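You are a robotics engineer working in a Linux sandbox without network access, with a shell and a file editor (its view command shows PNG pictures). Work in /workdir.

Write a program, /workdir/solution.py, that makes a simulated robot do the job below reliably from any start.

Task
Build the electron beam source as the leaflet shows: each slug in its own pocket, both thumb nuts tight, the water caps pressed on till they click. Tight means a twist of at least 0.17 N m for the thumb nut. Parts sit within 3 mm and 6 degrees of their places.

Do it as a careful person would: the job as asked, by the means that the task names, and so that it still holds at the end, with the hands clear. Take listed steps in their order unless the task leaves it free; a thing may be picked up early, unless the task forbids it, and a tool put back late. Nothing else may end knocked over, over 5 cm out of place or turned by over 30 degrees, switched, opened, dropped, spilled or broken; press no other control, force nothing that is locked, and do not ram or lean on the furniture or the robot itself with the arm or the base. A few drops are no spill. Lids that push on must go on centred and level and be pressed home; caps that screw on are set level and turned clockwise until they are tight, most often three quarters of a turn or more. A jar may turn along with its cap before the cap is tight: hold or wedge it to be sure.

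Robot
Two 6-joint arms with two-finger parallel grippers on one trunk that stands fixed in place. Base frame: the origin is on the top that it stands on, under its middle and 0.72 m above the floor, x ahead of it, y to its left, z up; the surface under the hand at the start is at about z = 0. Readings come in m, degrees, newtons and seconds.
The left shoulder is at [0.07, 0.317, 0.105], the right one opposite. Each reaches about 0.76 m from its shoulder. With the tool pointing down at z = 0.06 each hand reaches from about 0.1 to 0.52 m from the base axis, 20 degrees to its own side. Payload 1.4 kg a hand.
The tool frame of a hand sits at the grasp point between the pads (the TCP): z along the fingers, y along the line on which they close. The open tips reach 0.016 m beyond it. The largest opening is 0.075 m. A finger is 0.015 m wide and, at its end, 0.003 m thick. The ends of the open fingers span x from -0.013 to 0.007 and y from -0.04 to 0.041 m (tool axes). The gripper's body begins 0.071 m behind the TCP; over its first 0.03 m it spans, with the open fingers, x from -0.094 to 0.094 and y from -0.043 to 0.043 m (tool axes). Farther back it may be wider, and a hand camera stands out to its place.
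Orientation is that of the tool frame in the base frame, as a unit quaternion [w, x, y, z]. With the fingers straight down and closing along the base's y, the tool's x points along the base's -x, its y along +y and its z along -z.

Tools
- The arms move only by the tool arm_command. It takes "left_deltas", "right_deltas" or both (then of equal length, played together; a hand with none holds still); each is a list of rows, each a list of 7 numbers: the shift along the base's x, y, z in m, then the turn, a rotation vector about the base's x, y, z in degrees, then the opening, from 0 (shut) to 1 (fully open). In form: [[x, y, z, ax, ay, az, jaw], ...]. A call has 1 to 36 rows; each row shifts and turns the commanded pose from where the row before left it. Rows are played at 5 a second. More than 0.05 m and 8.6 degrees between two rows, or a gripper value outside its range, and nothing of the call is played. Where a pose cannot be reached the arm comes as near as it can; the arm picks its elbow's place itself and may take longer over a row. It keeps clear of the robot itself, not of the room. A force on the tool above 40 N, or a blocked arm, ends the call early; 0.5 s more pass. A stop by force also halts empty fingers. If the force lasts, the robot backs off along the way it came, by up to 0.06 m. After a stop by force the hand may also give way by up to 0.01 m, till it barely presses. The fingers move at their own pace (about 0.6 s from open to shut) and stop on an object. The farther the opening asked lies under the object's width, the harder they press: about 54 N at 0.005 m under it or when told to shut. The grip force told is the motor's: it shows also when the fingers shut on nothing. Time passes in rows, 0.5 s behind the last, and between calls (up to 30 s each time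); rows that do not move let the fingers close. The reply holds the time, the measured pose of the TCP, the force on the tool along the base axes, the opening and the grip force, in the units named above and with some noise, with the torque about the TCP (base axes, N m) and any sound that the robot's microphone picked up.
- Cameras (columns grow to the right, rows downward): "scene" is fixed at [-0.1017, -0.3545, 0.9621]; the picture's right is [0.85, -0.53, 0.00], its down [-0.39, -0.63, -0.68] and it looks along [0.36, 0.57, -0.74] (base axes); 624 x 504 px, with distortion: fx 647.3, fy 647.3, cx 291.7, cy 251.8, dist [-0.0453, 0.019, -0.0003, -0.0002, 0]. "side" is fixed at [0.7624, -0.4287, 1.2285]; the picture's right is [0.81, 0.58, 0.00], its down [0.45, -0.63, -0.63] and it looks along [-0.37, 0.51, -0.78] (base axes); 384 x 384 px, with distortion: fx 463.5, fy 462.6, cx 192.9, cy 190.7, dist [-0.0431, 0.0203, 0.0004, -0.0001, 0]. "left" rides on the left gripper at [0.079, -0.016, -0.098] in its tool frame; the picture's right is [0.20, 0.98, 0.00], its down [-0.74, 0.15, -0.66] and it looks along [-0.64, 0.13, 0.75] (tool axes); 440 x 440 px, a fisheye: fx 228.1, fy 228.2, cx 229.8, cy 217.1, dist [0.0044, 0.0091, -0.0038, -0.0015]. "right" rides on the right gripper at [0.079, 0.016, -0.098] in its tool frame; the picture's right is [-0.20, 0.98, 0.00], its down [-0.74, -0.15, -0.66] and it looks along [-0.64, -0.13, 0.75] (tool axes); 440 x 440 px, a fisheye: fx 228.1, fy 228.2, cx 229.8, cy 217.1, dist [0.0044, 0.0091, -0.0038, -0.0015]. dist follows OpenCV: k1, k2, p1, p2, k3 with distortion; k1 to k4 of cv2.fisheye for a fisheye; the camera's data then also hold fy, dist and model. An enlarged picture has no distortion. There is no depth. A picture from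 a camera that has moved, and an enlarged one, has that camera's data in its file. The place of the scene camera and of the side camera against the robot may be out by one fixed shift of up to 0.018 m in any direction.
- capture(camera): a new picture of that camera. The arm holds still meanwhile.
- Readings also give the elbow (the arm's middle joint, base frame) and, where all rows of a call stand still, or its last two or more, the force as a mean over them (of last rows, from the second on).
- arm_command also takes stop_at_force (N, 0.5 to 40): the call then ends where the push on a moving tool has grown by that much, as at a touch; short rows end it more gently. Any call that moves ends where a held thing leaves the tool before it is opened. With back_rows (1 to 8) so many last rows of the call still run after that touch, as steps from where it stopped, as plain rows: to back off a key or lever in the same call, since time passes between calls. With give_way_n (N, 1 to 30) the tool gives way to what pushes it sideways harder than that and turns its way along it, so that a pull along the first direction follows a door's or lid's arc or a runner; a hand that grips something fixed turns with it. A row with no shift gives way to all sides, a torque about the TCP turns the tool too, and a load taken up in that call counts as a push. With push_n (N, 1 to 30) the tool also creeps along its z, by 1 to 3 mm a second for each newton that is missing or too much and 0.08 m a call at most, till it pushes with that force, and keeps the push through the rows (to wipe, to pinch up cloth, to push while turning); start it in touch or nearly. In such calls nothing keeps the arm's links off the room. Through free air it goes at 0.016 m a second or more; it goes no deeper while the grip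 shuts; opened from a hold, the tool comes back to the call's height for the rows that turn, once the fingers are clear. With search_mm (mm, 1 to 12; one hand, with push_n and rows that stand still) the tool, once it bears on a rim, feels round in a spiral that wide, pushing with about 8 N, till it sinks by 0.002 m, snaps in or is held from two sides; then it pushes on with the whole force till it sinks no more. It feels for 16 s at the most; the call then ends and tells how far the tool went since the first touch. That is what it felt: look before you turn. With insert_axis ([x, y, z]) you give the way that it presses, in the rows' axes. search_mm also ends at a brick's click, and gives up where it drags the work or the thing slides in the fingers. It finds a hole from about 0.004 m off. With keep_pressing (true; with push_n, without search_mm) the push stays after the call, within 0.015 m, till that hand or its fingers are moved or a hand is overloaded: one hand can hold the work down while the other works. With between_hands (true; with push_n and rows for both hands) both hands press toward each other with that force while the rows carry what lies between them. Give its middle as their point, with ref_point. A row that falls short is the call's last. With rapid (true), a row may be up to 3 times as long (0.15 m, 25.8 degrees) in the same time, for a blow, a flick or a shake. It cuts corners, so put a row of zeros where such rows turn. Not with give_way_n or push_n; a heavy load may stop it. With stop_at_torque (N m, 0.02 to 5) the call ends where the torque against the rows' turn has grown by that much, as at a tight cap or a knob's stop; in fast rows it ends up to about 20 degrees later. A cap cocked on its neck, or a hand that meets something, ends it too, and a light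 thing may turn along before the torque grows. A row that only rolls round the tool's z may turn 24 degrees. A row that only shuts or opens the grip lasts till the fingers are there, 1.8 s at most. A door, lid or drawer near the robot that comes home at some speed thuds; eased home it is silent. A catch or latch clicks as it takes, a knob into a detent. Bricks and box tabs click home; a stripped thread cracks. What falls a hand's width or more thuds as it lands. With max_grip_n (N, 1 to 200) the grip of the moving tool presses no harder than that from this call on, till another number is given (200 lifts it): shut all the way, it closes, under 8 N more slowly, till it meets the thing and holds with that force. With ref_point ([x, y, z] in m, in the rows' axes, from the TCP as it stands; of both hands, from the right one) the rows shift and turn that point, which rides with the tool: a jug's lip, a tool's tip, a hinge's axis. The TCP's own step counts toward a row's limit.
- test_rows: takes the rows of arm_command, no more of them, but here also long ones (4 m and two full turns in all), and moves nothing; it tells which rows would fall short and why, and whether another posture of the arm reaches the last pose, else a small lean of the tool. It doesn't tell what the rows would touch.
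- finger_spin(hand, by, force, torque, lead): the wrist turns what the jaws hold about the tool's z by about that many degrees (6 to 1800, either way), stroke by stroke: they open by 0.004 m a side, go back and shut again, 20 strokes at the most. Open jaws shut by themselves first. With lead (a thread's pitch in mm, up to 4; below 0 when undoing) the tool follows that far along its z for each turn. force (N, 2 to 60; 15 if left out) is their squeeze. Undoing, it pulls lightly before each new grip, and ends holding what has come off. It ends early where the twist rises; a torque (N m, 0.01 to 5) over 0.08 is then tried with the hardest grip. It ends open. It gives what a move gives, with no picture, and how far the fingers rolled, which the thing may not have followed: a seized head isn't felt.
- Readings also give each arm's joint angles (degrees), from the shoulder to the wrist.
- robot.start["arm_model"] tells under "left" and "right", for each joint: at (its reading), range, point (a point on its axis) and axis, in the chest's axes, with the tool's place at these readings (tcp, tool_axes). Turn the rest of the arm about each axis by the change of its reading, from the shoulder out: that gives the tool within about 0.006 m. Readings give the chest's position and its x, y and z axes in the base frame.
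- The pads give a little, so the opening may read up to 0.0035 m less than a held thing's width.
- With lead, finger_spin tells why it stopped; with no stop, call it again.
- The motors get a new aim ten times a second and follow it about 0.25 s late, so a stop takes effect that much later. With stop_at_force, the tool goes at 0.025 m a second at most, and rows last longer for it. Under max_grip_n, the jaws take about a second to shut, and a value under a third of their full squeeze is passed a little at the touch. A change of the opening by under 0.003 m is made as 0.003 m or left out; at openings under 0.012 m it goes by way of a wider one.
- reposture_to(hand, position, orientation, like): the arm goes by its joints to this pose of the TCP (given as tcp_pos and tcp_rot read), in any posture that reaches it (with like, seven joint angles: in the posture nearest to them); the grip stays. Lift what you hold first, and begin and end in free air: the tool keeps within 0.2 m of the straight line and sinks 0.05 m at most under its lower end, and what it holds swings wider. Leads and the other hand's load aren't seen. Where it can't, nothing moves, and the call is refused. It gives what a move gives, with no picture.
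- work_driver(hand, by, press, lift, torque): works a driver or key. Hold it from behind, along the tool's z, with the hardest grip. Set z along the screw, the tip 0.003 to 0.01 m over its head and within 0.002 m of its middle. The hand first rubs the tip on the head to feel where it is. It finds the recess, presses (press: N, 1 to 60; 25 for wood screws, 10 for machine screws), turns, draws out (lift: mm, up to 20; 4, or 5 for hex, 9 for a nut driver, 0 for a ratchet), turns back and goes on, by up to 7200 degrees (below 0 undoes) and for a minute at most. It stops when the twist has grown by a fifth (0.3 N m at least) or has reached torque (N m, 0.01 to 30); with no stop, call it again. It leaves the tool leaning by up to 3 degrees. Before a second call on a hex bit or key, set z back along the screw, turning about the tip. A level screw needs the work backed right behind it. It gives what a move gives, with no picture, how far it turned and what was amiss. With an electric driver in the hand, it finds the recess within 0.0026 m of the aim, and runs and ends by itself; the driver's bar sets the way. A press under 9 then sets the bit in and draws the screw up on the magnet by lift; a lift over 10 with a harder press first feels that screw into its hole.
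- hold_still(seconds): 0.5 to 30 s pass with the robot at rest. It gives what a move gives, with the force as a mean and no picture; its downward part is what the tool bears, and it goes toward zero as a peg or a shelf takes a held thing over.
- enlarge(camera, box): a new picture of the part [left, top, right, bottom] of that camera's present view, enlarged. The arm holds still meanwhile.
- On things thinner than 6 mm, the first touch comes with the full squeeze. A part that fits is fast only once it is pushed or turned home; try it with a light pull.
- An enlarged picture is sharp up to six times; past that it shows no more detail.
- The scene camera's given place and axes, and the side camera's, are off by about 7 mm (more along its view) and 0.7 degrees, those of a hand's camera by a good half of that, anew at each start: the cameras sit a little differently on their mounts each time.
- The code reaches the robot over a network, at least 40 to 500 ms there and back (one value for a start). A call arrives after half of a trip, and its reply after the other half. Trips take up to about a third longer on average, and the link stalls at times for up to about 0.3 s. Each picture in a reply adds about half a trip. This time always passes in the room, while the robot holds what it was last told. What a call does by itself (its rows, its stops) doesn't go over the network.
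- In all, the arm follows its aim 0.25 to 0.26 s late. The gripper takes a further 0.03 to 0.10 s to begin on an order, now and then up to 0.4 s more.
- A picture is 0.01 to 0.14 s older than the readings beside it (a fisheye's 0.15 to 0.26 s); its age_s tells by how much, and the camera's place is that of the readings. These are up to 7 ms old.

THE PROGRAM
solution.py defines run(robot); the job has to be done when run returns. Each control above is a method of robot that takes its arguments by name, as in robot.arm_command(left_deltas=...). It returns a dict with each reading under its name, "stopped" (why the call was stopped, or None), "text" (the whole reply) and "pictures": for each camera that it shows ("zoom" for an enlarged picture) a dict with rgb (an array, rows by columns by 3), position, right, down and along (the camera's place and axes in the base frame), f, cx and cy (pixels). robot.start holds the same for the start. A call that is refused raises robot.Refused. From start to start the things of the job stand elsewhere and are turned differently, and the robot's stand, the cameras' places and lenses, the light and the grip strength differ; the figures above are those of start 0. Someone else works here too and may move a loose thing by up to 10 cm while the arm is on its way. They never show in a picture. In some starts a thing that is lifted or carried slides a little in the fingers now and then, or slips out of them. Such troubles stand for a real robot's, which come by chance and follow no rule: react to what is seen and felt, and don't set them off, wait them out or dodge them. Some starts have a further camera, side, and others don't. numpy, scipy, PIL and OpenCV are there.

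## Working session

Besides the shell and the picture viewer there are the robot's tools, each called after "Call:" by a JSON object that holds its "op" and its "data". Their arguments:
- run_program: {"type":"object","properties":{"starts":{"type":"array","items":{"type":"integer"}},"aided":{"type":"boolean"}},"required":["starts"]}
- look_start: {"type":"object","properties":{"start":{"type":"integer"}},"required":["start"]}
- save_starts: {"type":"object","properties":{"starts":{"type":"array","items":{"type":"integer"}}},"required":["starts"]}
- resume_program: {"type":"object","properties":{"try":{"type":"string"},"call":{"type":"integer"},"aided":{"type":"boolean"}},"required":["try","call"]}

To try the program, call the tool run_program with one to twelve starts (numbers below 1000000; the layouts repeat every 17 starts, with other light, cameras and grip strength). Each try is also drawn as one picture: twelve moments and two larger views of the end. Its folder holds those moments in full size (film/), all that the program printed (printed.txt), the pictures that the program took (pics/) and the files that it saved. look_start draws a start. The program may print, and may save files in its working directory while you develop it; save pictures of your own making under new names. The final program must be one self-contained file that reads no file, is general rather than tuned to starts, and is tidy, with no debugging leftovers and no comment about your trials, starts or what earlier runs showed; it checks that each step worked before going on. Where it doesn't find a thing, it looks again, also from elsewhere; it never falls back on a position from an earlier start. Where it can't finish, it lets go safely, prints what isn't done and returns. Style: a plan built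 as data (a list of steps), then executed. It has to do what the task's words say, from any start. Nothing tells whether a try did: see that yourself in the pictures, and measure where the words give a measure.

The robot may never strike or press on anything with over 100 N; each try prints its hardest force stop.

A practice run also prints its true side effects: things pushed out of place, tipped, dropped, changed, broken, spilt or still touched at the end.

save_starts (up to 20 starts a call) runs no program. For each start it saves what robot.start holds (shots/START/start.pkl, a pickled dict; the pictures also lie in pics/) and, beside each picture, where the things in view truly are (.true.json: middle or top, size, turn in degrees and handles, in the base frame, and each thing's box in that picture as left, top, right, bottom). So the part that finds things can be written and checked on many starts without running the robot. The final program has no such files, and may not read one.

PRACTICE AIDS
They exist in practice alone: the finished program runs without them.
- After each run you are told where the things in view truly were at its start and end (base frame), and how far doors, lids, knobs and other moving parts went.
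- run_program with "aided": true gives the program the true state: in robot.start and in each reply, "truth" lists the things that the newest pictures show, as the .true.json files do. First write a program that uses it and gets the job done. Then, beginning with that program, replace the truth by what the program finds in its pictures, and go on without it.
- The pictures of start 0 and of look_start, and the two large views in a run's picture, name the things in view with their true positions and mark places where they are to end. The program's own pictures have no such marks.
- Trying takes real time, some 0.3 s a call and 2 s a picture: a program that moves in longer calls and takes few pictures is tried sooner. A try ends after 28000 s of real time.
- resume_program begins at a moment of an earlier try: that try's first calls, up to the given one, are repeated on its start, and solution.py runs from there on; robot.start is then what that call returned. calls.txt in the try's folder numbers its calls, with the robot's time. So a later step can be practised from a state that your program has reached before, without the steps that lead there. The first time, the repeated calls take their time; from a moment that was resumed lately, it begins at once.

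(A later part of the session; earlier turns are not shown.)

```bash
cd /workdir; cat src/c_vision.py src/d_arm.py
```

```text
# ----------------------------------------------------------------------------------------- vision

Fit = namedtuple('Fit', 'pose cover score share')


class View:
    """An enlarged picture, the pose of its camera and the things that may stand in its way."""

    def __init__(self, picture, camera, screens=()):
        self.rgb, self.f = np.asarray(picture['rgb']), picture['f']
        self.centre = np.array([picture['cx'], picture['cy']]) - 0.4
        self.size = np.array(self.rgb.shape[1::-1])
        self.camera, self.screens = camera, list(screens)
        self.tones = 100 * np.sqrt(self.rgb.astype(np.float32) / 255 + 0.02)
        self.cache = {}

    @property
    def eye(self):
        return self.camera[:3, 3]

    def project(self, points):
        local = moved(inv(self.camera), points)
        return self.f * local[..., :2] / np.maximum(local[..., 2:], 1e-3) + self.centre

    def sees(self, points, but=None):
        pixels = self.project(points)
        seen = ((pixels > 2) & (pixels < self.size - 3)).all(1)
        for screen in self.screens:
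            if screen is not but and seen.any():
                seen[seen] = ~screen.hides(points[seen], self.eye)
        return seen

    def field(self, blur, soft):
        """Squared gradients, at twice their angle, in units of the picture's grain (soft: under 1)."""
        level = int(round(2 * np.log2(max(blur, 0.8) / 0.8)))
        if (level, soft) not in self.cache:
            if soft:
                field = self.field(blur, False)
                field = field / (1 + norm(field, axis=2, keepdims=True))
            else:
                sigma = 0.8 * 2 ** (level / 2)
                smooth = cv2.GaussianBlur(self.tones, (0, 0), sigma)
                gx, gy = (cv2.Sobel(smooth, -1, i, 1 - i, scale=sigma / 6.4) for i in (1, 0))
                field = np.dstack([(gx * gx - gy * gy).sum(2), (2 * gx * gy).sum(2)])
                field /= np.clip(6 * np.percentile(norm(field[::3, ::3], axis=2), 35), 0.3, 2.5) * sigma ** 0.5
            self.cache[level, soft] = field
        return self.cache[level, soft]

    def across(self, pixels, normals, blur, soft=False):
        """How strongly edges with these normals show at these pixels."""
        flat = pixels.reshape(len(pixels), -1, 2).astype(np.float32)
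        found = np.vstack([cv2.remap(self.field(blur, soft), flat[i:i + 30000], None, cv2.INTER_LINEAR)
                           for i in range(0, len(flat), 30000)]).reshape(pixels.shape)
        nx, ny = normals[..., 0], normals[..., 1]
        return found[..., 0] * (nx * nx - ny * ny) + found[..., 1] * 2 * nx * ny

    def sweep(self, edges, spots, tolerance):
        """How well the edges show when they are shifted to each of the spots."""
        turn = self.camera[:3, :3].astype(np.float32)
        spots, ways = (spots - self.eye).astype(np.float32) @ turn, edges[:, 3:6].astype(np.float32) @ turn
        x, y, z = (spots[:, k, None] + edges[:, :3].astype(np.float32) @ turn[:, k] for k in range(3))
        z = np.maximum(z, 1)
        x, y = x / z, y / z
        nx, ny = ways[:, 1] - y * ways[:, 2], x * ways[:, 2] - ways[:, 0]
        pixels = np.stack([x, y], -1) * np.float32(self.f) + self.centre.astype(np.float32)
        blur = tolerance * self.f / np.median(norm(spots[::17], axis=1))
        return (self.across(pixels, np.stack([nx, ny], -1), blur, True) / (nx * nx + ny * ny + 1e-6)).mean(1)

    def normals(self, points, directions):
        along = unit(self.project(points + 0.2 * directions) - self.project(points))
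        return along[..., ::-1] * [1, -1]

    def trace(self, pose, edges):
        """Pixels and normals of edge points, and how the pixels move with a twist of the pose."""
        points = moved(pose, edges[:, :3])
        pixels = self.project(points)
        rates = np.stack([(self.project(points + 0.01 * pose[:3, k]) - pixels) / 0.01 for k in range(3)], -1)
        rates = np.concatenate([rates, np.radians(np.cross(edges[:, None, :3], rates))], -1)
        return pixels, self.normals(points, edges[:, 3:6] @ pose[:3, :3].T), rates

    def edges_of(self, shape, pose, but=None):
        """The edges in sight, and their share of those that face the camera."""
        edges = shape.edges(moved(inv(pose), [self.eye])[0])
        seen = self.sees(moved(pose, edges[:, :3] + 3 * edges[:, 6:]), but)
        return edges[seen], seen.sum() / max(len(seen), 1)

    def peaks(self, pixels, normals, width):
        """Offsets and strengths of the edges met along each normal."""
        stride = max(0.75, width / 3)
        offsets = stride * np.arange(-9, 10)
        profile = np.sqrt(self.across(pixels[:, None] + offsets[:, None] * normals[:, None],
                                      normals[:, None], 0.8 * stride).clip(0))
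        a, b, c = profile[:, :-2], profile[:, 1:-1], profile[:, 2:]
        strength = (b >= a) * (b > c) * (b > 0.7) * b * b / (1.5 + b * b)
        return offsets[1:-1] + stride * np.clip(0.5 * (a - c) / np.minimum(a - 2 * b + c, -1e-6), -1, 1), strength

    def colour(self, points):
        """Hue (degrees), saturation and brightness at the points."""
        pixels = self.project(points).round().clip(0, self.size - 1).astype(int)
        middling = np.median(self.rgb[pixels[:, 1], pixels[:, 0]], axis=0).astype(np.float32) / 255
        return cv2.cvtColor(middling[None, None], cv2.COLOR_RGB2HSV)[0, 0]

    def busy(self, points):
        """Whether there are edges within about 10 mm of the points."""
        scale, pixels = self.f / np.median(norm(points - self.eye, axis=1)), self.project(points).astype(int)
        edges = cv2.blur(norm(self.field(1.2 * scale, True), axis=2), (int(20 * scale),) * 2)
        return edges[pixels[:, 1], pixels[:, 0]] > 0.12


def best_cells(scores, places, apart, count):
    """Indices of the highest scores, no two of them closer together than apart."""
    scores, chosen = scores.copy(), []
    while len(chosen) < count and len(scores) and scores.max() > -np.inf:
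        chosen.append(int(scores.argmax()))
        scores[norm(places - places[chosen[-1]], axis=1) < apart] = -np.inf
    return chosen


def refine(shape, start, prior, view, pose, width, but):
    """Draws the shape's edges onto those of the picture, from width pixels off down to under one.

    Blur makes things look a little larger or smaller than they are, so the size is fitted too.
    """
    scale = view.f / norm(Thing(shape, pose).middle - view.eye)
    weight, state = np.zeros((7, 7)), np.zeros(7)
    weight[:6, :6], weight[6, 6] = inv(prior), (shape.high[:2].max() / (0.03 + 0.25 / scale)) ** 2
    widths = np.geomspace(max(width, 1.5), 0.7, 4 + int(2 * np.log2(max(width, 1))))
    for k, width in enumerate(widths):
        if k in (0, len(widths) - 2):
            edges, share = view.edges_of(shape, pose, but)
            if len(edges) < 12:
                return Fit(start, prior, 0.0, 0.0)
        pixels, normals, rates = view.trace(pose, edges)
        rates = np.einsum('ni,nij->nj', normals, rates)
        rates = np.c_[rates, (rates[:, :3] * (edges[:, :3] - shape.middle)).sum(1)]
        offsets, strength = view.peaks(pixels, normals, width)
        slack = np.hypot(width, 0.12 * view.f / norm(moved(pose, edges[:, :3]) - view.eye, axis=1))[:, None]
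        trust = min(1.0, 60 / len(rates)) / (0.5 * slack[:, 0]) ** 2
        before, state[:6] = np.r_[untwist(inv(start) @ pose), 0], 0
        for _ in range(3):
            misses = (offsets - (rates @ state)[:, None]) / slack
            belief = strength * np.exp(-0.5 * misses ** 2)
            belief /= belief.sum(1, keepdims=True) + 0.15
            information = weight + rates.T @ (rates * (trust * belief.sum(1))[:, None])
            state = np.linalg.solve(information, rates.T @ (trust * (belief * offsets).sum(1)) - weight @ before)
        pose = pose @ twist(state)
    score = (strength * np.exp(-0.25 * misses ** 2)).max(1).mean()
    return Fit(pose, inv(information)[:6, :6], float(score), float(share))


def fit(shape, start, prior, view, but=None, tries=2):
    """The pose near start at which the shape fits the view best; prior is the twist's covariance."""
    edges, _ = view.edges_of(shape, start, but)
    if len(edges) < 8:
        return Fit(start, prior, 0.0, 0.0)
    pixels, normals, rates = view.trace(start, edges[::1 + len(edges) // 300])
    drift = rates.mean(0)
    cover = drift @ prior @ drift.T + np.eye(2)
    reach = 3 * np.sqrt(np.linalg.eigvalsh(cover).max())
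    gain = prior @ drift.T @ inv(cover)
    warp = np.sqrt(np.einsum('nij,jk,nik->n', rates, prior - gain @ drift @ prior, rates).mean())
    stride = max(1.0, reach / 16, warp / 3)
    shifts = grid(*[np.arange(-np.ceil(reach / stride), np.ceil(reach / stride) + 1) * stride] * 2)
    odds = np.einsum('ni,ij,nj->n', shifts, inv(cover), shifts)
    shifts, odds = shifts[odds < 12], odds[odds < 12]
    scores = view.across(shifts[:, None] + pixels, normals, 0.8 * stride, soft=True).mean(1) - 0.003 * odds
    fits = [refine(shape, start, prior, view, start @ twist(gain @ shifts[k]), max(1.5 * stride, warp), but)
            for k in best_cells(scores, shifts, 3 * stride, tries)]
    misfit = [untwist(inv(start) @ found.pose) for found in fits]
    return fits[int(np.argmax([f.score - 0.002 * v @ inv(prior) @ v for f, v in zip(fits, misfit)]))]


def turned_edges(shape, pose, eye, count):
    """Some of the edges that the eye sees, from the point on the bench under the pose."""
    edges = shape.edges(moved(inv(pose), [eye])[0])
    edges = edges[np.linspace(0, len(edges) - 1, min(count, len(edges))).astype(int)]
    return np.c_[moved(pose, edges[:, :3]) - pose[:3, 3] * [1, 1, 0], edges[:, 3:6] @ pose[:3, :3].T]


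def best_poses(view, shape, rest, turns, spots, tolerance, count, points=50):
    """Scores and poses at which the shape, resting so and turned by any of the turns, may show."""
    poses = rot('z', turns) @ rest
    middle = shift(*spots[:, :2].mean(0))
    scores = np.array([view.sweep(turned_edges(shape, middle @ pose, view.eye, points), spots, tolerance) for pose in poses])
    poses[:, :2, 3] = 0
    return [(scores[:, k].max(), shift(*spots[k]) @ poses[scores[:, k].argmax()])
            for k in best_cells(scores.max(0), spots, 15, count)]


# ------------------------------------------------------------------------------------------- arms

FLOOR = 38.0    # the arms travel as if the bench were this much higher, in case a part has been moved
LIFT = 55.0


def links(joints):
    """Frames of the upper arm, forearm, wrist and tool, from the arm's foot."""
    q = np.moveaxis(np.asarray(joints, float), -1, 0)
    upper = rot('z', q[0]) @ shift(20, 0, 105) @ rot('y', q[1])
    fore = upper @ shift(z=264) @ rot('y', q[2])
    wrist = fore @ shift(-60, 0, 245) @ rot('y', q[3] - 180)
    return upper, fore, wrist, wrist @ shift(z=-74) @ rot('x', q[4]) @ rot('z', q[5]) @ DOWN @ shift(44, 0, 166.3)


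def solve(tool):
    """Joint angles for tool poses given from the arm's foot; nan where there are none."""
    hub = tool @ shift(-44, 0, -166.3) @ DOWN
    x, y, z = np.moveaxis(hub[..., :3, 3], -1, 0)
    swing = np.arctan2(y, x)
    turn = rot('z', -np.degrees(swing)) @ hub
    pitch = np.arctan2(turn[..., 0, 2], turn[..., 2, 2])
    out, up = np.hypot(x, y) - 20 + 74 * np.sin(pitch), z - 105 + 74 * np.cos(pitch)
    fore = np.hypot(60, 245)
    cosine = (out ** 2 + up ** 2 - 264 ** 2 - fore ** 2) / (2 * 264 * fore)
    bend = np.arccos(np.where(np.abs(cosine) < 1, cosine, np.nan))
    shoulder = np.arctan2(out, up) - np.arctan2(fore * np.sin(bend), 264 + fore * cosine)
    elbow = bend + np.arctan2(60, 245)
    return np.degrees(np.stack([swing, shoulder, elbow, pitch + np.pi - shoulder - elbow,
                                -np.arcsin(turn[..., 1, 2].clip(-1, 1)),
                                np.arctan2(turn[..., 1, 0], turn[..., 1, 1])], -1))


def posture(swing, out, up, pitch, roll, spin):
    """Joint angles that hold the tool so far out and up, turned so from pointing down."""
    return solve(rot('z', swing) @ shift(out, 0, up) @ rot('y', pitch) @ rot('x', roll) @ rot('z', spin) @ DOWN)


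def leeway(joints):
    """Degrees to the nearest joint limit."""
    return np.nan_to_num(np.minimum(joints - LIMITS[0], LIMITS[1] - joints).min(-1), nan=-1.0)


def camera_reading(picture):
    return frame(picture['right'], picture['down'], picture['along'], 1000 * np.array(picture['position']))


class Camera:
    """Takes enlarged pictures of chosen places."""

    def __init__(self, robot, name):
        self.robot, self.name = robot, name
        picture = robot.start['pictures'][name]
        self.f, self.centre = picture['f'], np.array([picture['cx'], picture['cy']])
        self.size = np.array(np.shape(picture['rgb'])[1::-1])
        self.fisheye = picture.get('model') == 'fisheye'
        self.reading = camera_reading(picture)

    def pixels(self, pose, points):
        local = moved(inv(pose), points)
        off = norm(local[..., :2], axis=-1, keepdims=True) + 1e-9
        angle = np.arctan2(off, local[..., 2:])
        return self.centre + self.f * local[..., :2] / off * (angle if self.fisheye else np.tan(angle.clip(0, 1.4)))

    def box(self, pose, points, margin, widest=1000):
        pixels = self.pixels(pose, points).clip(0, self.size)
        middle, half = (pixels.min(0) + pixels.max(0)) / 2, np.ptp(pixels, axis=0) / 2 + margin
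        half = np.clip((half / self.size).max() * self.size, self.size / 12, np.minimum(widest, self.size / 2))
        middle = middle.clip(half, self.size - half)
        return np.r_[middle - half, middle + half]

    def enlarge(self, box):
        return self.robot.enlarge(camera=self.name, box=[int(v) for v in box])['pictures']['zoom']


class Arm:
    """One arm with its hand camera. It learns how its true pose differs from its readings."""

    OFFSETS, PLAY, FOOT, TOOL, SAG = slice(0, 6), slice(6, 12), slice(12, 15), slice(15, 21), slice(21, 24)
    PLAY_SIZE = np.array([0.08, 0.08, 0.1, 0.15, 0.15, 0.2])

    def __init__(self, cell, side):
        self.cell, self.robot, self.side = cell, cell.robot, side
        self.root = shift(60, 300 if side == 'left' else -300)
        self.camera = Camera(self.robot, side)
        self.tiles = [np.r_[self.camera.centre + corner, self.camera.centre + corner + 180] for corner in ([-160, -157], [-20, -157])]
        self.errors = np.zeros(24)
        self.cover = spread(1.2, 0.7, 0.8, 2.5, 1.2, 2, *self.PLAY_SIZE, 16, 16, 6,
                            1, 1, 1, 0.3, 0.3, 0.3, 0.3, 0.4, 0.3)
        self.joints, self.load, self.held, self.parking = None, None, None, None
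        self.note(self.robot.start)
        self.aim, self.jaw = self.reading, self.width
        self.stated_mount = self.mount = inv(self.reading) @ self.camera.reading

    # What is known of the arm

    def note(self, reply):
        w, x, y, z = reply[self.side + '_tcp_rot']
        reading = shift(*1000 * np.array(reply[self.side + '_tcp_pos']))
< truncated lines 289-312 >
...one):
        return shift(*(self.errors if errors is None else errors)[self.FOOT]) @ self.cell.stand @ self.root

    def frames(self, joints, errors=None):
        errors = self.errors if errors is None else errors
        *frames, tool = (self.foot(errors) @ link for link in links(joints + self.bending(joints, errors)))
        return *frames, tool @ twist(errors[self.TOOL])

    def joints_for(self, tool):
        true = solve(inv(self.foot()) @ tool @ inv(twist(self.errors[self.TOOL])))
        return true - self.bending(true, self.errors)

    @property
    def tool(self):
        return self.frames(self.joints)[3]

    @property
    def torque(self):
        return self.reply[self.side + '_wrist_torque'][2]

    @property
    def push(self):
        return self.reply[self.side + '_contact_force'][2]

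    @property
    def lens(self):
        return self.tool @ self.mount

    def balls(self, joints, width=None):
        """Middles and radii of balls round the links, then round the hand."""
        frames = self.frames(joints)
        hand = hand_balls(self.side, round(self.width if width is None else width))
        middles = [moved(frames[k], LINK_BALLS[LINK_BALLS[:, 0] == k, 1:4]) for k in range(3)]
        return np.concatenate(middles + [moved(frames[3], hand[:, :3])], -2), np.r_[LINK_BALLS[:, 4], hand[:, 3]]

    def body(self, joints=None):
        middles, radii = self.balls(self.joints if joints is None else joints)
        return Balls(middles[radii > 2.9], np.maximum(radii[radii > 2.9], 8))

    def clearance(self, joints, things, width=None, load=None, floor=0.0, swell=1.0, cap=25.0):
        """Least gap, for each set of joint angles, between the things and the arm with a load's points."""
        middles, radii = self.balls(joints, width)
        upper, count = middles[:, :4], len(LINK_BALLS)
        hand, large = middles[:, count:][:, radii[count:] > 10], radii[count:][radii[count:] > 10]
        own = (norm(hand[:, :, None] - upper[:, None], axis=-1) - swell * large[:, None] - radii[:4]).min((1, 2))
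        radii = np.minimum(swell * radii, radii + 25 * (swell - 1))
        if load is not None:
            middles = np.concatenate([middles, moved(self.frames(joints)[3], load)], 1)
            radii = np.r_[radii, np.ones(len(load))]
        pedestal = Thing(PEDESTAL, self.foot())
        gaps = np.minimum(middles[..., 2] - radii - floor, cap).ravel()
        points, sizes = middles.reshape(-1, 3), np.tile(radii, len(middles))
        for thing in [pedestal] + things:
            near = np.tile(np.arange(len(radii)) >= (3 if thing is pedestal else 0), len(middles))
            if isinstance(thing, Thing):
                near &= points[:, 2] - sizes < thing.corners[:, 2].max() + cap
            gaps[near] = np.minimum(gaps[near], thing.gaps(points[near], sizes[near], cap))
        return np.minimum(gaps.reshape(len(middles), -1).min(1), own)

    # Seeing

    def view(self, box):
        picture = self.camera.enlarge(box)
        self.note_pose(camera_reading(picture) @ inv(self.stated_mount))
        hand = Thing(hand_shape(self.side, round(self.width)), self.tool)
        if self.load:
            self.load.pose = self.tool @ self.held
        return View(picture, self.lens, [hand, self.cell.other(self).body()] + self.cell.screens())

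    def look_at(self, points, margin=12):
        return self.view(self.camera.box(self.lens, points, margin, 115))

    def find_mount(self):
        """Finds how the camera sits on the hand, from the fingers in its picture."""
        outline = Shape(*hand_shape(self.side, round(self.width, 1)).pieces[2::3])
        tips = grid([-30, 10], [-55, 55], [-25, 25])
        view = View(self.camera.enlarge(self.camera.box(self.stated_mount, tips, 0)), self.stated_mount)
        found = fit(outline, shift(), spread(4, 4, 4, 0.35, 0.35, 0.35), view, tries=4)
        if found.score > 0.7:
            self.mount = inv(found.pose) @ self.stated_mount
        return found.score > 0.7

    def sight(self, view, thing, loose, least):
        """Fits a thing to a view, and corrects by it what is known of the arm's errors.

        loose is the covariance of the thing's own pose. The fit is given as the arm then has it.
        """
        def apparent(errors):
            return untwist(inv(thing.pose) @ view.camera @ inv(self.frames(self.joints, errors)[3] @ self.mount) @ thing.pose)

        rates = np.transpose([(apparent(self.errors + 0.01 * e) - apparent(self.errors)) / 0.01 for e in np.eye(24)])
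        for doubt in (0.1, 6.0):
            cover = self.cover.copy()
            cover[self.PLAY, self.PLAY] += np.diag(doubt * self.PLAY_SIZE ** 2)
            own = rates @ cover @ rates.T
            found = fit(thing.shape, thing.pose, own + loose, view, thing)
            if found.score > least:
                share = own @ inv(own + loose) @ untwist(inv(thing.pose) @ found.pose)
                for _ in range(3):
                    self.errors = self.errors + cover @ rates.T @ inv(own) @ (share - apparent(self.errors))
                gain = cover @ rates.T @ inv(own + loose)
                self.cover = cover - gain @ (own + loose - found.cover) @ gain.T
                break
        correction, view.camera = self.lens @ inv(view.camera), self.lens
        return found._replace(pose=correction @ found.pose)

    def look_at_plate(self):
        """Sights the part of the plate that the camera sees best."""
        pixels = self.camera.pixels(self.lens, PLATE_MARKS)
        open_view = (norm(pixels - self.camera.centre, axis=1) < 215) & (pixels[:, 1] < self.camera.centre[1] + 90)
        if open_view.sum() < 4:
            return False
        return self.sight(self.look_at(PLATE_MARKS[open_view], 8), self.cell.plate, np.zeros((6, 6)), 0.48).score > 0.48

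    def stations(self, count=2500):
        """Joint angles, spread at random, that hold the hand clear over the bench."""
        joints = posture(*np.random.default_rng(count).uniform(
            [-115, 140, 90, -55, -25, -100], [115, 500, 280, 12, 25, 100], (count, 6)).T)
        return joints[leeway(joints) > 4]

    def in_view(self, joints, points):
        """Which points lie in that part of the picture which the fingers leave open."""
        pixels = self.camera.pixels(self.frames(joints)[3] @ self.mount, points) - self.camera.centre
        return (np.abs(pixels - [0, -65]) < [135, 90]).all(-1)

    def doubt(self, joints):
        """How much a sighting from each set of joint angles would tell."""
        back = inv(self.frames(joints)[3])
        rates = np.stack([untwist(back @ self.frames(joints, self.errors + 0.01 * e)[3]) / 0.01 for e in np.eye(24)], -1)
        return np.linalg.slogdet(rates @ self.cover @ rates.transpose(0, 2, 1) + spread(0.7, 0.7, 0.7, 0.2, 0.2, 0.2))[1]

    # Moving

    def visit(self, stations, merits, room=22.0, but=None):
        """Goes to the best of the stations that it can get to, and tells which that is."""
        order = np.argsort(-merits)[:400]
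        things = self.cell.obstacles(self, but)
        for some in np.array_split(order, 1 + len(order) // 40):
            for k in some[self.clearance(stations[some], things, None, self.load_points(), FLOOR) > room][:2]:
                corners = self.find_way(stations[k])
                if corners is not None:
                    self.follow(corners)
                    return k
        raise Trouble(f'the {self.side} arm has nowhere to go')

    def send(self, readings, rest=1, **options):
        """Plays rows that lead the commanded pose through the given read poses."""
        jaw = float(np.clip(self.jaw / STROKE, 0, 1))
        steps = [step_between(a, b) for a, b in zip([self.aim] + readings, readings)] + [np.zeros(6)] * rest
        rows = [[*map(float, step[:3] / 1000), *map(float, step[3:]), jaw] for step in steps]
        for first in range(0, len(rows), 36):
            try:
                self.note(self.robot.arm_command(**{self.side + '_deltas': rows[first:first + 36]}, **options))
            except self.robot.Refused as refusal:
                raise Trouble(f'a move was refused: {refusal}') from None
            if self.reply['stopped']:
                self.aim = self.reading
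                return False
        self.aim = readings[-1] if readings else self.aim
        return True

    def slide(self, step, pace=12.0, rest=1, **options):
        """Moves the commanded pose straight by a step in the robot's axes, at pace mm a row."""
        count = int(np.ceil(max(norm(step[:3]) / pace, norm(step[3:]) / 5, 1)))
        return self.send([stepped(self.aim, step * k / count) for k in range(1, count + 1)], rest, **options)

    def rise(self, height, pace=8.0):
        return self.slide(np.r_[0, 0, height, 0, 0, 0], pace)

    def reading_for(self, tool):
        joints = self.joints_for(tool)
        if np.min(leeway(joints)) < -1:
            raise Trouble('the hand cannot reach there')
        return self.root @ links(joints)[3]

    def step_to(self, tool):
        """The step in the robot's axes from the present reading to a true pose of the tool."""
        return step_between(self.reading, self.reading_for(tool))

    def trace(self, tools, **options):
        """Leads the tool through true poses, one to a row, as high over them as it is commanded now."""
        lead = shift(z=np.clip(self.aim[2, 3] - self.reading[2, 3], -2, 10))
        return self.send(list(lead @ self.reading_for(tools)), **options)

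    def reach(self, tool, pace=12.0, **options):
        return self.slide(self.step_to(tool), pace, **options)

    def settle(self, tool, within=0.35):
        """Creeps to a pose in free air, making up for the lag of the soft joints."""
        lag = step_between(self.aim, self.reading)
        for _ in range(6):
            step = self.step_to(tool)
            miss = step_between(self.tool @ shift(z=25), tool @ shift(z=25))
            if norm(miss[:2]) < within and abs(miss[2]) < 3 * within and norm(miss[3:]) < 1.5 * within:
                return
            self.insist(self.slide(0.9 * step, 8.0))
            if norm((step_between(self.aim, self.reading) - lag)[:3]) > 10:
                raise Trouble(f'the {self.side} hand is held up by something')

    def insist(self, arrived):
        if not arrived:
            raise Trouble(f'the {self.side} arm was stopped: {self.reply["stopped"]}')

    def holds(self, part):
        return -5 < self.width - part.kind.width < 3

    def mind(self, part):
        if not self.holds(part):
            raise Trouble(f'the fingers are {self.width:.0f} mm apart, so they do not hold the {part.name}')

    def set_jaw(self, width, **options):
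        self.jaw = min(width, STROKE)
        self.send([], 2, **options)

    def load_points(self):
        return None if self.load is None else moved(self.held, self.load.points)

    def travel(self, goal):
        """Goes to the goal's joint angles by a way that is clear of everything."""
        for margin in (14.0, 6.0) if leeway(goal) > -1 else ():
            corners = self.find_way(goal, margin)
            if corners is not None:
                return self.follow(corners)
        raise Trouble(f'the {self.side} arm finds no clear way')

    def follow(self, corners):
        readings = []
        for a, b in zip(corners, corners[1:]):
            tools = self.root @ links(np.linspace(a, b, 9))[3]
            steps = np.array([step_between(p, q) for p, q in zip(tools, tools[1:])])
            count = int(8 * max(norm(steps[:, :3], axis=1).max() / 34, norm(steps[:, 3:], axis=1).max() / 7.2)) + 1
            shares = np.r_[0.4, np.arange(count + 1) + 1.0, count + 1.4] / (count + 1.4)
            shares[1:-1] -= 0.2 / (count + 1.4)
            readings += list(self.root @ links(a + shares[:, None] * (b - a))[3])
        self.aim = self.reading
        self.insist(self.send(readings, 2))

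    def byways(self, ends, random, count=70):
        """Joint angles by which a way between two ends may lead: over them, higher up or drawn in."""
        between = ends[0] + random.uniform(-0.3, 1.3, (count, 1)).clip(0, 1) * (ends[1] - ends[0])
        aside = ([0, -5, 85, 70, 0, 0] - between) * [0, 1, 1, 1, 1, 0] + random.normal(0, [20, 12, 15, 15, 15, 50], (count, 6))
        over = self.joints_for(np.array([shift(z=z) @ tool for tool in self.frames(ends)[3] for z in (25, 60)]))
        drawn_in = posture(*random.uniform([ends[:, 0].min() - 15, 110, 70, -15, -10, -100],
                                           [ends[:, 0].max() + 15, 260, 200, 25, 10, 100], (2 * count, 6)).T)
        joints = np.vstack([between + random.uniform(0, 1, (count, 1)) ** 2 * aside, over, drawn_in])
        return joints[leeway(joints) > 0]

    def find_way(self, goal, margin=14.0):
        """Corners in joint space from here to the goal, found by growing a tree from either end."""
        things = self.cell.obstacles(self)
        width, load = max(self.width, self.jaw), self.load_points()
        ends = np.array([self.joints, goal])
        end_gaps, end_points = self.clearance(ends, things, width, load, FLOOR), self.frames(ends)[3][:, :3, 3]

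        def free(a, b):
            joints = np.linspace(a, b, int(np.abs((b - a) * [1, 1, 1, 0.7, 0.6, 0.4]).max() / 1.3) + 3)
            away = norm(self.frames(joints)[3][:, None, :3, 3] - end_points, axis=-1)
            needed = (end_gaps - 1.5 + margin / 90 * away).min(1).clip(None, margin)
            return all((self.clearance(joints[some], things, width, load, FLOOR, cap=16) >= needed[some]).all()
                       for some in (slice(1, None, 6), slice(None)))

        if free(*ends):
            return ends
        random, trees = np.random.default_rng(len(self.cell.shunned)), [[[end]] for end in ends]
        for _ in range(6):
            nodes = self.byways(ends, random)
            nodes = nodes[self.clearance(nodes, things, width, load, FLOOR) > margin]
            for node in sorted(nodes, key=lambda joints: norm(ends - joints, axis=1).sum()):
                joined = []
                for tree in sorted(trees, key=len):
                    nearest = sorted(tree, key=lambda way: norm((way[-1] - node) * [1, 1, 1, 1, 1, 0.4]))[:2]
                    way = next((way for way in nearest if free(way[-1], node)), None)
                    if way and len(tree) <= 25 + 3 * min(map(len, trees)) or way and joined:
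                        tree.append(way + [node])
                        joined.append(tree)
                if len(joined) == 2:
                    return straightened(trees[0][-1] + trees[1][-1][-2::-1], free)
        return None


def straightened(corners, free):
    """Leaves out the corners that a way does not need."""
    if len(corners) < 3:
        return corners
    last = next((k for k in range(len(corners) - 1, 1, -1) if free(corners[0], corners[k])), 1)
    return corners[:1] + straightened(corners[last:], free)
```

```bash
cd /workdir; cat src/e_cell.py src/f_route.py
```

```text
# ------------------------------------------------------------------------------------------- cell

class Post:
    """A camera that stands in the room."""

    def __init__(self, cell, camera, lens):
        self.cell, self.camera, self.lens, self.eye = cell, camera, lens, lens[:3, 3]
        self.tiles = [np.r_[corner, corner + 1] * np.tile(camera.size / 3, 2) for corner in grid(*[np.linspace(0, 2, 9)] * 2)]

    def screens(self):
        return [arm.body() for arm in self.cell.arms] + self.cell.screens()

    def view(self, box):
        return View(self.camera.enlarge(box), self.lens, self.screens())

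    def look_at(self, points, margin=5):
        return self.view(self.camera.box(self.lens, points, margin))

    def coverage(self, points):
        """Which of the points each tile would show."""
        pixels, tiles = self.camera.pixels(self.lens, points), np.array(self.tiles)[:, None]
        clear = ~np.any([screen.hides(points, self.eye) for screen in self.screens()], axis=0)
        clear &= 3 * self.camera.f / norm(points - self.eye, axis=1) > 1.0
        return clear & ((pixels > tiles[..., :2] + 12) & (pixels < tiles[..., 2:] - 12)).all(-1)


def find_plate(camera):
    """The plate's pose in the robot's frame as a camera has it, or None."""
    whole = View(camera.enlarge(np.r_[0, 0, camera.size]), camera.reading)
    spots = grid(np.arange(100, 650, 5), np.arange(-550, 550, 5), [0])
    for turns in ([0], [-12, -6, 6, 12]):
        for _, start in best_poses(whole, PLATE, shift(), turns, spots, 4, 5, 200):
            found = fit(PLATE, start, spread(8, 8, 10, 0.7, 0.7, 2), whole)
            if found.score > 0.45:
                close = View(camera.enlarge(camera.box(camera.reading, moved(found.pose, PLATE_MARKS), 8)), camera.reading)
                found = fit(PLATE, found.pose, spread(3, 3, 5, 0.7, 0.7, 1), close)
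                if found.score > 0.45:
                    return found.pose
    return None


def rests(kind, disturbed):
    """The poses in which a part may rest on the bench, each with the turn after which it repeats."""
    return [(shift(), kind.repeat)] + [(lying(kind), 180)] * (kind.shape is CAP)


def sightings(view, kinds, cells, disturbed):
    """Parts of these kinds that seem to rest in the cells, the likeliest first."""
    found = []
    for kind in kinds:
        size = norm(kind.shape.high[:2])
        pitch = 5.0 if size > 35 else 10 / 3
        spots = (cells[:, None] * [1, 1, 0] + grid(*[np.arange(pitch / 2 - 5, 5, pitch)] * 2, [0])).reshape(-1, 3)
        for rest, repeat in rests(kind, disturbed):
            turns = np.arange(0, repeat or 1, 7.5 if size > 35 else 20)
            starts = best_poses(view, kind.shape, rest, turns, spots, pitch / 2.5, 4, 50 + 50 * (size > 70))
            found += [examine(view, kind, start) for score, start in starts if score > 0.3]
    return sorted((pair for pair in found if pair[0] > 0.55), key=lambda pair: -pair[0])


def examine(view, kind, start):
    """How well a part of this kind fits near a resting pose, and that part."""
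    found = fit(kind.shape, start, spread_at(start, 3, 0.5, 0.5, 8), view)
    colour = colour_of(view, kind, found.pose)
    if found.share < 0.4 or (kind.colours and not colour):
        return 0.0, None
    pose = stepped(start, step_between(start, found.pose) * [1, 1, 0, 0, 0, 1])
    return found.score - 0.1 * (1 - found.share), Part(kind, pose, colour)


def colour_of(view, kind, pose, but=None):
    middle, edges = Thing(kind.shape, pose).middle, view.edges_of(kind.shape, pose, but)[0]
    points = middle + 0.7 * (moved(pose, edges[:, :3]) - middle)
    return colour_among(kind.colours, *view.colour(points)) if len(points) else None


class Cell:
    """The bench, what stands on it, and the arms and cameras round it."""

    def __init__(self, robot, kit):
        self.robot, self.kit, self.parts, self.posts, self.racks = robot, Counter(kit), [], [], []
        self.plate, self.leaflet, self.surveyed, self.stand = Thing(PLATE, shift()), LEAFLET_ZONE, False, None
        self.attempt, self.shunned = None, []    # arm and tool pose: now meant, and where things went wrong
        self.sounds = ''
        self.arms = [Arm(self, side) for side in ('left', 'right')]

    def other(self, arm):
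        return self.arms[arm is self.arms[0]]

    def screens(self):
        """What may hide something from a camera."""
        fixed = [self.plate, Thing(TRUNK, self.stand)] + [Thing(PEDESTAL, arm.foot()) for arm in self.arms]
        return fixed + [self.leaflet] * (self.leaflet is not LEAFLET_ZONE) + self.racks + self.parts

    def obstacles(self, arm, but=None, parked=False):
        other = self.other(arm)
        fixed = [self.plate, self.leaflet, Thing(TRUNK, self.stand), Thing(PEDESTAL, other.foot())] + self.racks
        loose = [part for part in self.parts if part not in (arm.load, but)] + [UNKNOWN_PARTS] * (not self.surveyed)
        return fixed + SURROUNDINGS + loose + [other.body(other.parking if parked else None)]

    # Getting to know the place

    def place_cameras(self):
        """Finds the plate, and by it where the robot and the room's cameras stand."""
        for name in ('scene', 'side'):
            if name in self.robot.start['pictures']:
                camera = Camera(self.robot, name)
                plate = find_plate(camera)
                if plate is not None:
                    self.posts.append(Post(self, camera, inv(plate) @ camera.reading))
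                    if self.stand is None:
                        self.stand = inv(shift(*plate[:2, 3]) @ rot('z', heading(plate[:, 0])))
        if self.stand is None:
            raise Trouble('the base plate is not in sight')

    def calibrate(self, arm):
        """Sights the plate from postures that tell the most about the arm's errors."""
        mounted = arm.find_mount()
        count, stations = int(arm.look_at_plate()), arm.stations(6000)
        distances = norm(arm.frames(stations)[3][:, :3, 3], axis=1)
        stations = stations[(arm.in_view(stations, PLATE_MARKS).mean(1) > 0.6) & (distances < distances.min() + 300)]
        for _ in range(14):
            if count >= 6 and mounted:
                return
            k = arm.visit(stations, arm.doubt(stations) - 0.01 * norm(stations - arm.joints, axis=1))
            stations = stations[norm(stations - stations[k], axis=1) > 15]
            mounted = mounted or arm.find_mount()
            count += arm.look_at_plate()
        raise Trouble(f'the {arm.side} hand camera does not make out the plate and the fingers')

    def find_leaflet(self, arm):
        """Until it is found, the arms keep off all places where it might stand."""
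        marks = moved(shift(220), [on_leaflet(y, up) for y, up in grid(np.arange(-250, 251, 50), [0, 100, 200])])
        spots, stations = grid(np.arange(150, 420, 4), np.arange(-380, 380, 5), [0]), arm.stations()
        for _ in range(2):
            if self.leaflet is LEAFLET_ZONE:
                k = arm.visit(stations, arm.in_view(stations, marks).mean(1) - 0.001 * norm(stations - arm.joints, axis=1))
                view = arm.look_at(marks[arm.in_view(stations[k], marks)], 20)
                start = best_poses(view, LEAFLET, shift(), np.arange(-24, 25, 3), spots, 3, 1, 150)[0][1]
                found = fit(LEAFLET, start, spread(6, 6, 2, 0.5, 0.5, 2), view)
                if found.score > 0.6 and found.share > 0.5:
                    self.leaflet = Thing(LEAFLET, shift(*found.pose[:2, 3]) @ rot('z', heading(found.pose[:, 0])))
                stations = stations[norm(stations - stations[k], axis=1) > 40]

    def park(self, arm):
        """Folds an arm away, toward its own side as far as there is room."""
        if arm.parking is None:
            swing, out = grid(np.arange(-20, 61, 10), [160, 200, 240]).T
            stations = posture(swing if arm.side == 'left' else -swing, out, 150, -5, 0, 0)
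            arm.parking = stations[arm.visit(stations, swing - out / 4)]
        elif np.abs(arm.parking - arm.joints).max() > 3:
            arm.travel(arm.parking)

    def call(self, arm):
        """Makes room for an arm."""
        self.park(self.other(arm))
        return arm

    # Finding the parts

    def missing(self):
        return self.kit - Counter(part.name for part in self.parts)

    def detect(self, viewer, box, cells):
        """Adds the missing parts that show in a picture; tells which of the cells it showed."""
        view = viewer.view(box)
        shown = view.sees(cells) & (view.f / norm(cells - view.eye, axis=1) > 0.9)
        if shown.any():
            busy = cells[shown][view.busy(cells[shown])]
            kinds = [kind for kind in KINDS.values() if any(name.endswith(kind.name) for name in self.missing())]
            kinds = [RACK_OF_POLES if kind.shape is POLE and not self.racks else kind for kind in kinds]
            for _, part in sightings(view, kinds, busy, self.surveyed) if len(busy) else []:
                if part.name in self.missing() and self.has_room(part):
                    score, part = examine(viewer.look_at(part.corners), part.kind, part.pose)
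                    if score > 0.64 and part.name in self.missing():
                        self.add(part)
        pixels = view.project(cells)
        return shown & ((pixels > 25) & (pixels < view.size - 25)).all(1)

    def has_room(self, part):
        core = part.middle + 0.6 * (moved(part.pose, part.points) - part.middle)
        return all(thing.gaps(core, np.zeros(len(core)), 5).min() > 0 for thing in self.screens())

    def add(self, part):
        if part.kind is RACK_OF_POLES:
            self.racks.append(Thing(RACK, part.pose))
            self.parts += [Part(KINDS[part.name], part.pose @ slot, None) for slot in RACK_SLOTS]
        else:
            self.parts.append(part)

    def search(self, names, near=None, first=None):
        """Looks over the bench till none of the named parts is missing, beginning near a point."""
        cells = grid(np.arange(*BENCH[0], 10), np.arange(*BENCH[1], 10), [8])
        cells = cells[(PLATE.distance(cells) > 3) & (self.leaflet.gaps(cells, np.zeros(len(cells)), 9) > 3)]
        odds = np.ones(len(cells)) if near is None else 1 + 100 * (norm(cells[:, :2] - near[:2], axis=1) < 125)
        for box in first.tiles if first else []:
            if set(names) & set(self.missing()):
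                odds = np.where(self.detect(first, box, cells), 0.05 * odds, odds)
        for turn in range(40):
            if not set(names) & set(self.missing()):
                return True
            options = [(shown @ odds, post, box, shown) for post in self.posts for shown, box in zip(post.coverage(cells), post.tiles)]
            merit, post, box, shown = max(options, key=lambda option: option[0], default=(0, None, None, None))
            if merit > 0.04 * odds.sum():
                odds = np.where(self.detect(post, box, cells) | shown, 0.05 * odds, odds)
            else:
                arm, meant = self.go_and_see(cells, odds)
                shown = np.any([self.detect(arm, box, cells) for box in arm.tiles], axis=0)
                odds = odds * np.where(shown, 0.05, np.where(meant, 0.4, 1))
        return not set(names) & set(self.missing())

    def go_and_see(self, cells, odds):
        """Takes a hand camera to where it sees the most of what is still open."""
        def seen(arm, joints, points):
            eyes = (arm.frames(joints)[3] @ arm.mount)[..., None, :3, 3]
            return arm.in_view(joints, points) & (norm(points - eyes, axis=-1) < 450)

        options = []
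        for arm in self.arms:
            stations = arm.stations(900)
            stations = stations[arm.clearance(stations, self.obstacles(arm, parked=True), floor=FLOOR) > 22]
            merits = seen(arm, stations, cells[::7]) @ odds[::7] * (1 - 0.001 * norm(stations - arm.joints, axis=1))
            options.append((merits.max(), arm, stations, merits))
        _, arm, stations, merits = max(options, key=lambda option: option[0])
        return arm, seen(arm, stations[self.call(arm).visit(stations, merits)], cells)

    def go_close(self, part, merit=lambda eyes: 0.0):
        """Takes a hand camera to where it has a clear, close view of a part."""
        options = []
        for arm in self.arms:
            stations = arm.stations(6000)
            stations = stations[arm.in_view(stations, [part.middle])[:, 0] & (norm(stations - arm.joints, axis=1) > 25)]
            eyes = (arm.frames(stations)[3] @ arm.mount)[:, :3, 3]
            merits = merit(eyes) - norm(eyes - part.middle, axis=1) - 0.1 * norm(stations - arm.joints, axis=1)
            best = np.argsort(-merits)[:60]
            best = best[arm.clearance(stations[best], self.obstacles(arm, parked=True), floor=FLOOR) > 22] if len(best) else best
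            for k in best:
                merits[k] -= 300 * any(screen.hides(part.middle[None], eyes[k])[0] for screen in self.screens() if screen is not part)
            options += [(merits[best].max(), arm, stations[best], merits[best])] if len(best) else []
        if not options:
            raise Trouble(f'no hand can get a view of the {part.name}')
        _, arm, stations, merits = max(options, key=lambda option: option[0])
        self.call(arm).visit(stations, merits)
        return arm

    def confirm(self, arm, part):
        """Looks whether a part is still there and notes where exactly; if not, it is looked for."""
        view = arm.look_at(part.corners, 14)
        found = arm.sight(view, part, spread_at(part.pose, 4, 0.25, 0.3, 6), 0.6)
        if found.score > 0.55 and found.share > 0.3 and (not part.colour or colour_of(view, part.kind, found.pose, part) == part.colour):
            part.pose = found.pose
            return
        self.parts.remove(part)
        self.search([part.name], part.middle, arm)
        raise Trouble(f'the {part.name} was not where it had been')

    def tell_ends(self, part):
        """Finds which end of a lying cap is open, by looking into one of them."""
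        arm = self.go_close(part, lambda eyes: -1000 * (np.abs(unit(eyes - part.middle) @ part.pose[:3, 2]) < 0.5))
        self.confirm(arm, part)
        view, height = arm.look_at(part.corners), part.shape.high[2]
        flipped = part.pose @ shift(z=height) @ rot('y', 180)
        facing, averted = (part.pose, flipped) if (view.eye - part.middle) @ part.pose[:3, 2] < 0 else (flipped, part.pose)
        hole, rim = (view.colour(moved(facing, ring(0, 0, 0, radius)))[2] for radius in (2.5, 7.5))
        part.pose, part.ends_known = facing if hole < 0.75 * rim else averted, True


# ----------------------------------------------------------------------------------------- routes

Leg = namedtuple('Leg', 'cost part arm hold start end final')
LEAN = 14.0    # a part that was lying may be stood up leaning by this much


@lru_cache(maxsize=None)
def holds(kind):
    """Poses of the tool in the frame of a part that it holds."""
    poses = []
    for spin, pitch in grid(kind.spins, [0, 10, -10, 20, -20, 30, -30]):
        height = kind.tips + 5 * np.cos(np.radians(pitch)) + 6 * abs(np.sin(np.radians(pitch)))
        poses.append(shift(kind.grip_x, 0, height) @ rot('z', spin) @ rot('y', pitch) @ DOWN @ shift(z=-11))
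    for pitch in np.outer([1, -1], [52, 58, 68, 79, 90, 102, 115]).ravel() if kind.rolls else ():
        poses.append(shift(z=kind.shape.middle[2] + 1) @ rot('y', pitch) @ DOWN @ shift(z=-12.8))
    return np.array(poses)


def twins(kind, pose):
    """The poses in which a part looks the same as in this one."""
    return pose @ rot('z', np.arange(0, 360, kind.repeat or 15))


def rate(arm, part, poses, grips, lift, taking, steepest):
    """For each grip: the cost of taking or leaving a part at the best of the poses, and that pose."""
    tools = poses[:, None] @ grips
    low, high = arm.joints_for(tools), arm.joints_for(shift(z=lift) @ tools)
    room, slant = np.minimum(leeway(low), leeway(high)), np.degrees(np.arccos(-tools[..., 2, 2].clip(-1, 1)))
    lean = np.degrees(np.arccos(poses[:, 2, 2].clip(-1, 1)))[:, None]
    costs = np.where((room > 2.5) & (slant < steepest) & (np.abs(tools[..., 2, 1]) < 0.25),
                     0.15 * slant + (10 - room).clip(0) + np.abs(low[..., 4:]).sum(-1) / 60 + (lean - lean.min())
                     + 50 * np.abs(tools[..., 2, 1]) + (low[..., 2] - 130).clip(0) / 2, np.inf)
    for who, tool in arm.cell.shunned:
        miss = tools - tool
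        costs += 6 * (who is arm) * ((norm(miss[..., :3, 3], axis=-1) < 12) & (norm(miss[..., :3, :3], axis=(-1, -2)) < 0.5))
    things = arm.cell.obstacles(arm, part, parked=True)
    for joints, wider, swell, least, penalty in (
            (low, 6, 1.1, 0.3, np.inf), (high, 6, 1.0, 4.0, np.inf), (low, 18 if taking else 8, 1.5, -0.4, 8.0)):
        left = np.isfinite(costs)
        if left.any():
            gaps = arm.clearance(joints[left], things, part.kind.width + wider, swell=swell, cap=6)
            costs[left] += np.where(gaps > least, 0, penalty)
    return costs.min(0), poses[costs.argmin(0)]


def berths(cell, part):
    """Poses in which a part can be left on free bench, within easy reach of either arm or of both."""
    spots = grid(np.arange(BENCH[0][0] + 40, BENCH[0][1], 15), np.arange(BENCH[1][0] + 30, BENCH[1][1] - 30, 15), [6])
    radii, things = np.full(len(spots), norm(part.shape.high[:2])), cell.obstacles(cell.arms[0], part)[:-1]
    room = np.min([thing.gaps(spots, radii, 60) for thing in things + [Thing(PEDESTAL, cell.arms[0].foot())]], axis=0)
    local = [moved(inv(arm.foot()), spots) for arm in cell.arms]
    strain = [np.abs(norm(points[:, :2], axis=1) - 320) + (60 - points[:, 0]).clip(0) for points in local]
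    chosen = {k for effort in (*strain, np.maximum(*strain))
              for k in best_cells(np.where(room > 15, room - 0.4 * effort, -np.inf), spots, 90, 3)}
    ways = [rot('z', turn) for turn in range(0, part.kind.repeat or 1, 30)]
    if tilt(part.pose) > 30 and part.kind.rolls:
        ways += [rot('z', turn) @ lying(part.kind) for turn in range(0, 360, 45)]
    return [shift(*spots[k, :2]) @ way for k in sorted(chosen) for way in ways]


def landings(part, berth):
    """The poses in which the part may be let go so that it comes to rest at the berth."""
    poses = twins(part.kind, berth)
    if tilt(part.pose) < 30 or tilt(berth) > 45:
        return poses
    raised = shift(z=part.shape.high[0] * np.sin(np.radians(LEAN)))
    return np.vstack([poses] + [poses @ raised @ rot('y', lean) for lean in (LEAN, -LEAN)])


def shortest_way(lengths):
    """Nodes from 0 to 1; empty if they are not joined."""
    _, before = dijkstra(lengths.T, indices=1, return_predecessors=True)
    way = [0]
    while before[way[-1]] >= 0:
        way.append(int(before[way[-1]]))
    return way if way[-1] == 1 else []


def first_leg(cell, part, step, relay):
    """The first leg of the best route to the step's seat: straight there, or by way of berths.

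    A part that is in a hand already sets out in the grip that it has.
    """
    stops = berths(cell, part) if relay else []
    holder = next((arm for arm in cell.arms if arm.load is part), None)
    grips = np.vstack([[inv(holder.held)], holds(part.kind)]) if holder else holds(part.kind)
    takes, gives = np.full((2, 2, len(stops) + 2, len(grips)), np.inf)
    starts, ends = np.zeros((2, *takes.shape, 4, 4))
    for a, arm in enumerate(cell.arms):
        if not holder:
            takes[a, 0], starts[a, 0] = rate(arm, part, twins(part.kind, part.pose), grips, LIFT, True, 50)
        takes[a, 0, 0] = 0 if arm is holder else takes[a, 0, 0]
        gives[a, 1], ends[a, 1] = rate(arm, part, twins(part.kind, step.seat), grips, step.lift, False, step.slant)
        for k, berth in enumerate(stops, 2):
            takes[a, k], starts[a, k] = rate(arm, part, twins(part.kind, berth), grips, LIFT, True, 41)
            gives[a, k], ends[a, k] = rate(arm, part, landings(part, berth), grips, LIFT, False, 41)
    legs = (takes[:, :, None] + gives[:, None] + 15).transpose(1, 2, 0, 3)
    way = shortest_way(legs.min((2, 3)))
    if not way:
        return None
    a, h = np.unravel_index(legs[0, way[1]].argmin(), legs.shape[2:])
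    return Leg(sum(legs[i, j].min() for i, j in zip(way, way[1:])), part, cell.arms[a], grips[h],
               starts[a, 0, h], ends[a, way[1], h], way[1] == 1)


def choose_leg(cell, parts, step):
    for relay in (False, True):
        legs = [leg for leg in (first_leg(cell, part, step, relay) for part in parts) if leg]
        if legs and (relay or min(leg.cost for leg in legs) < 48):
            return min(legs, key=lambda leg: leg.cost)
    raise Trouble(f'no way is found to bring the {step.part} to its place')
```

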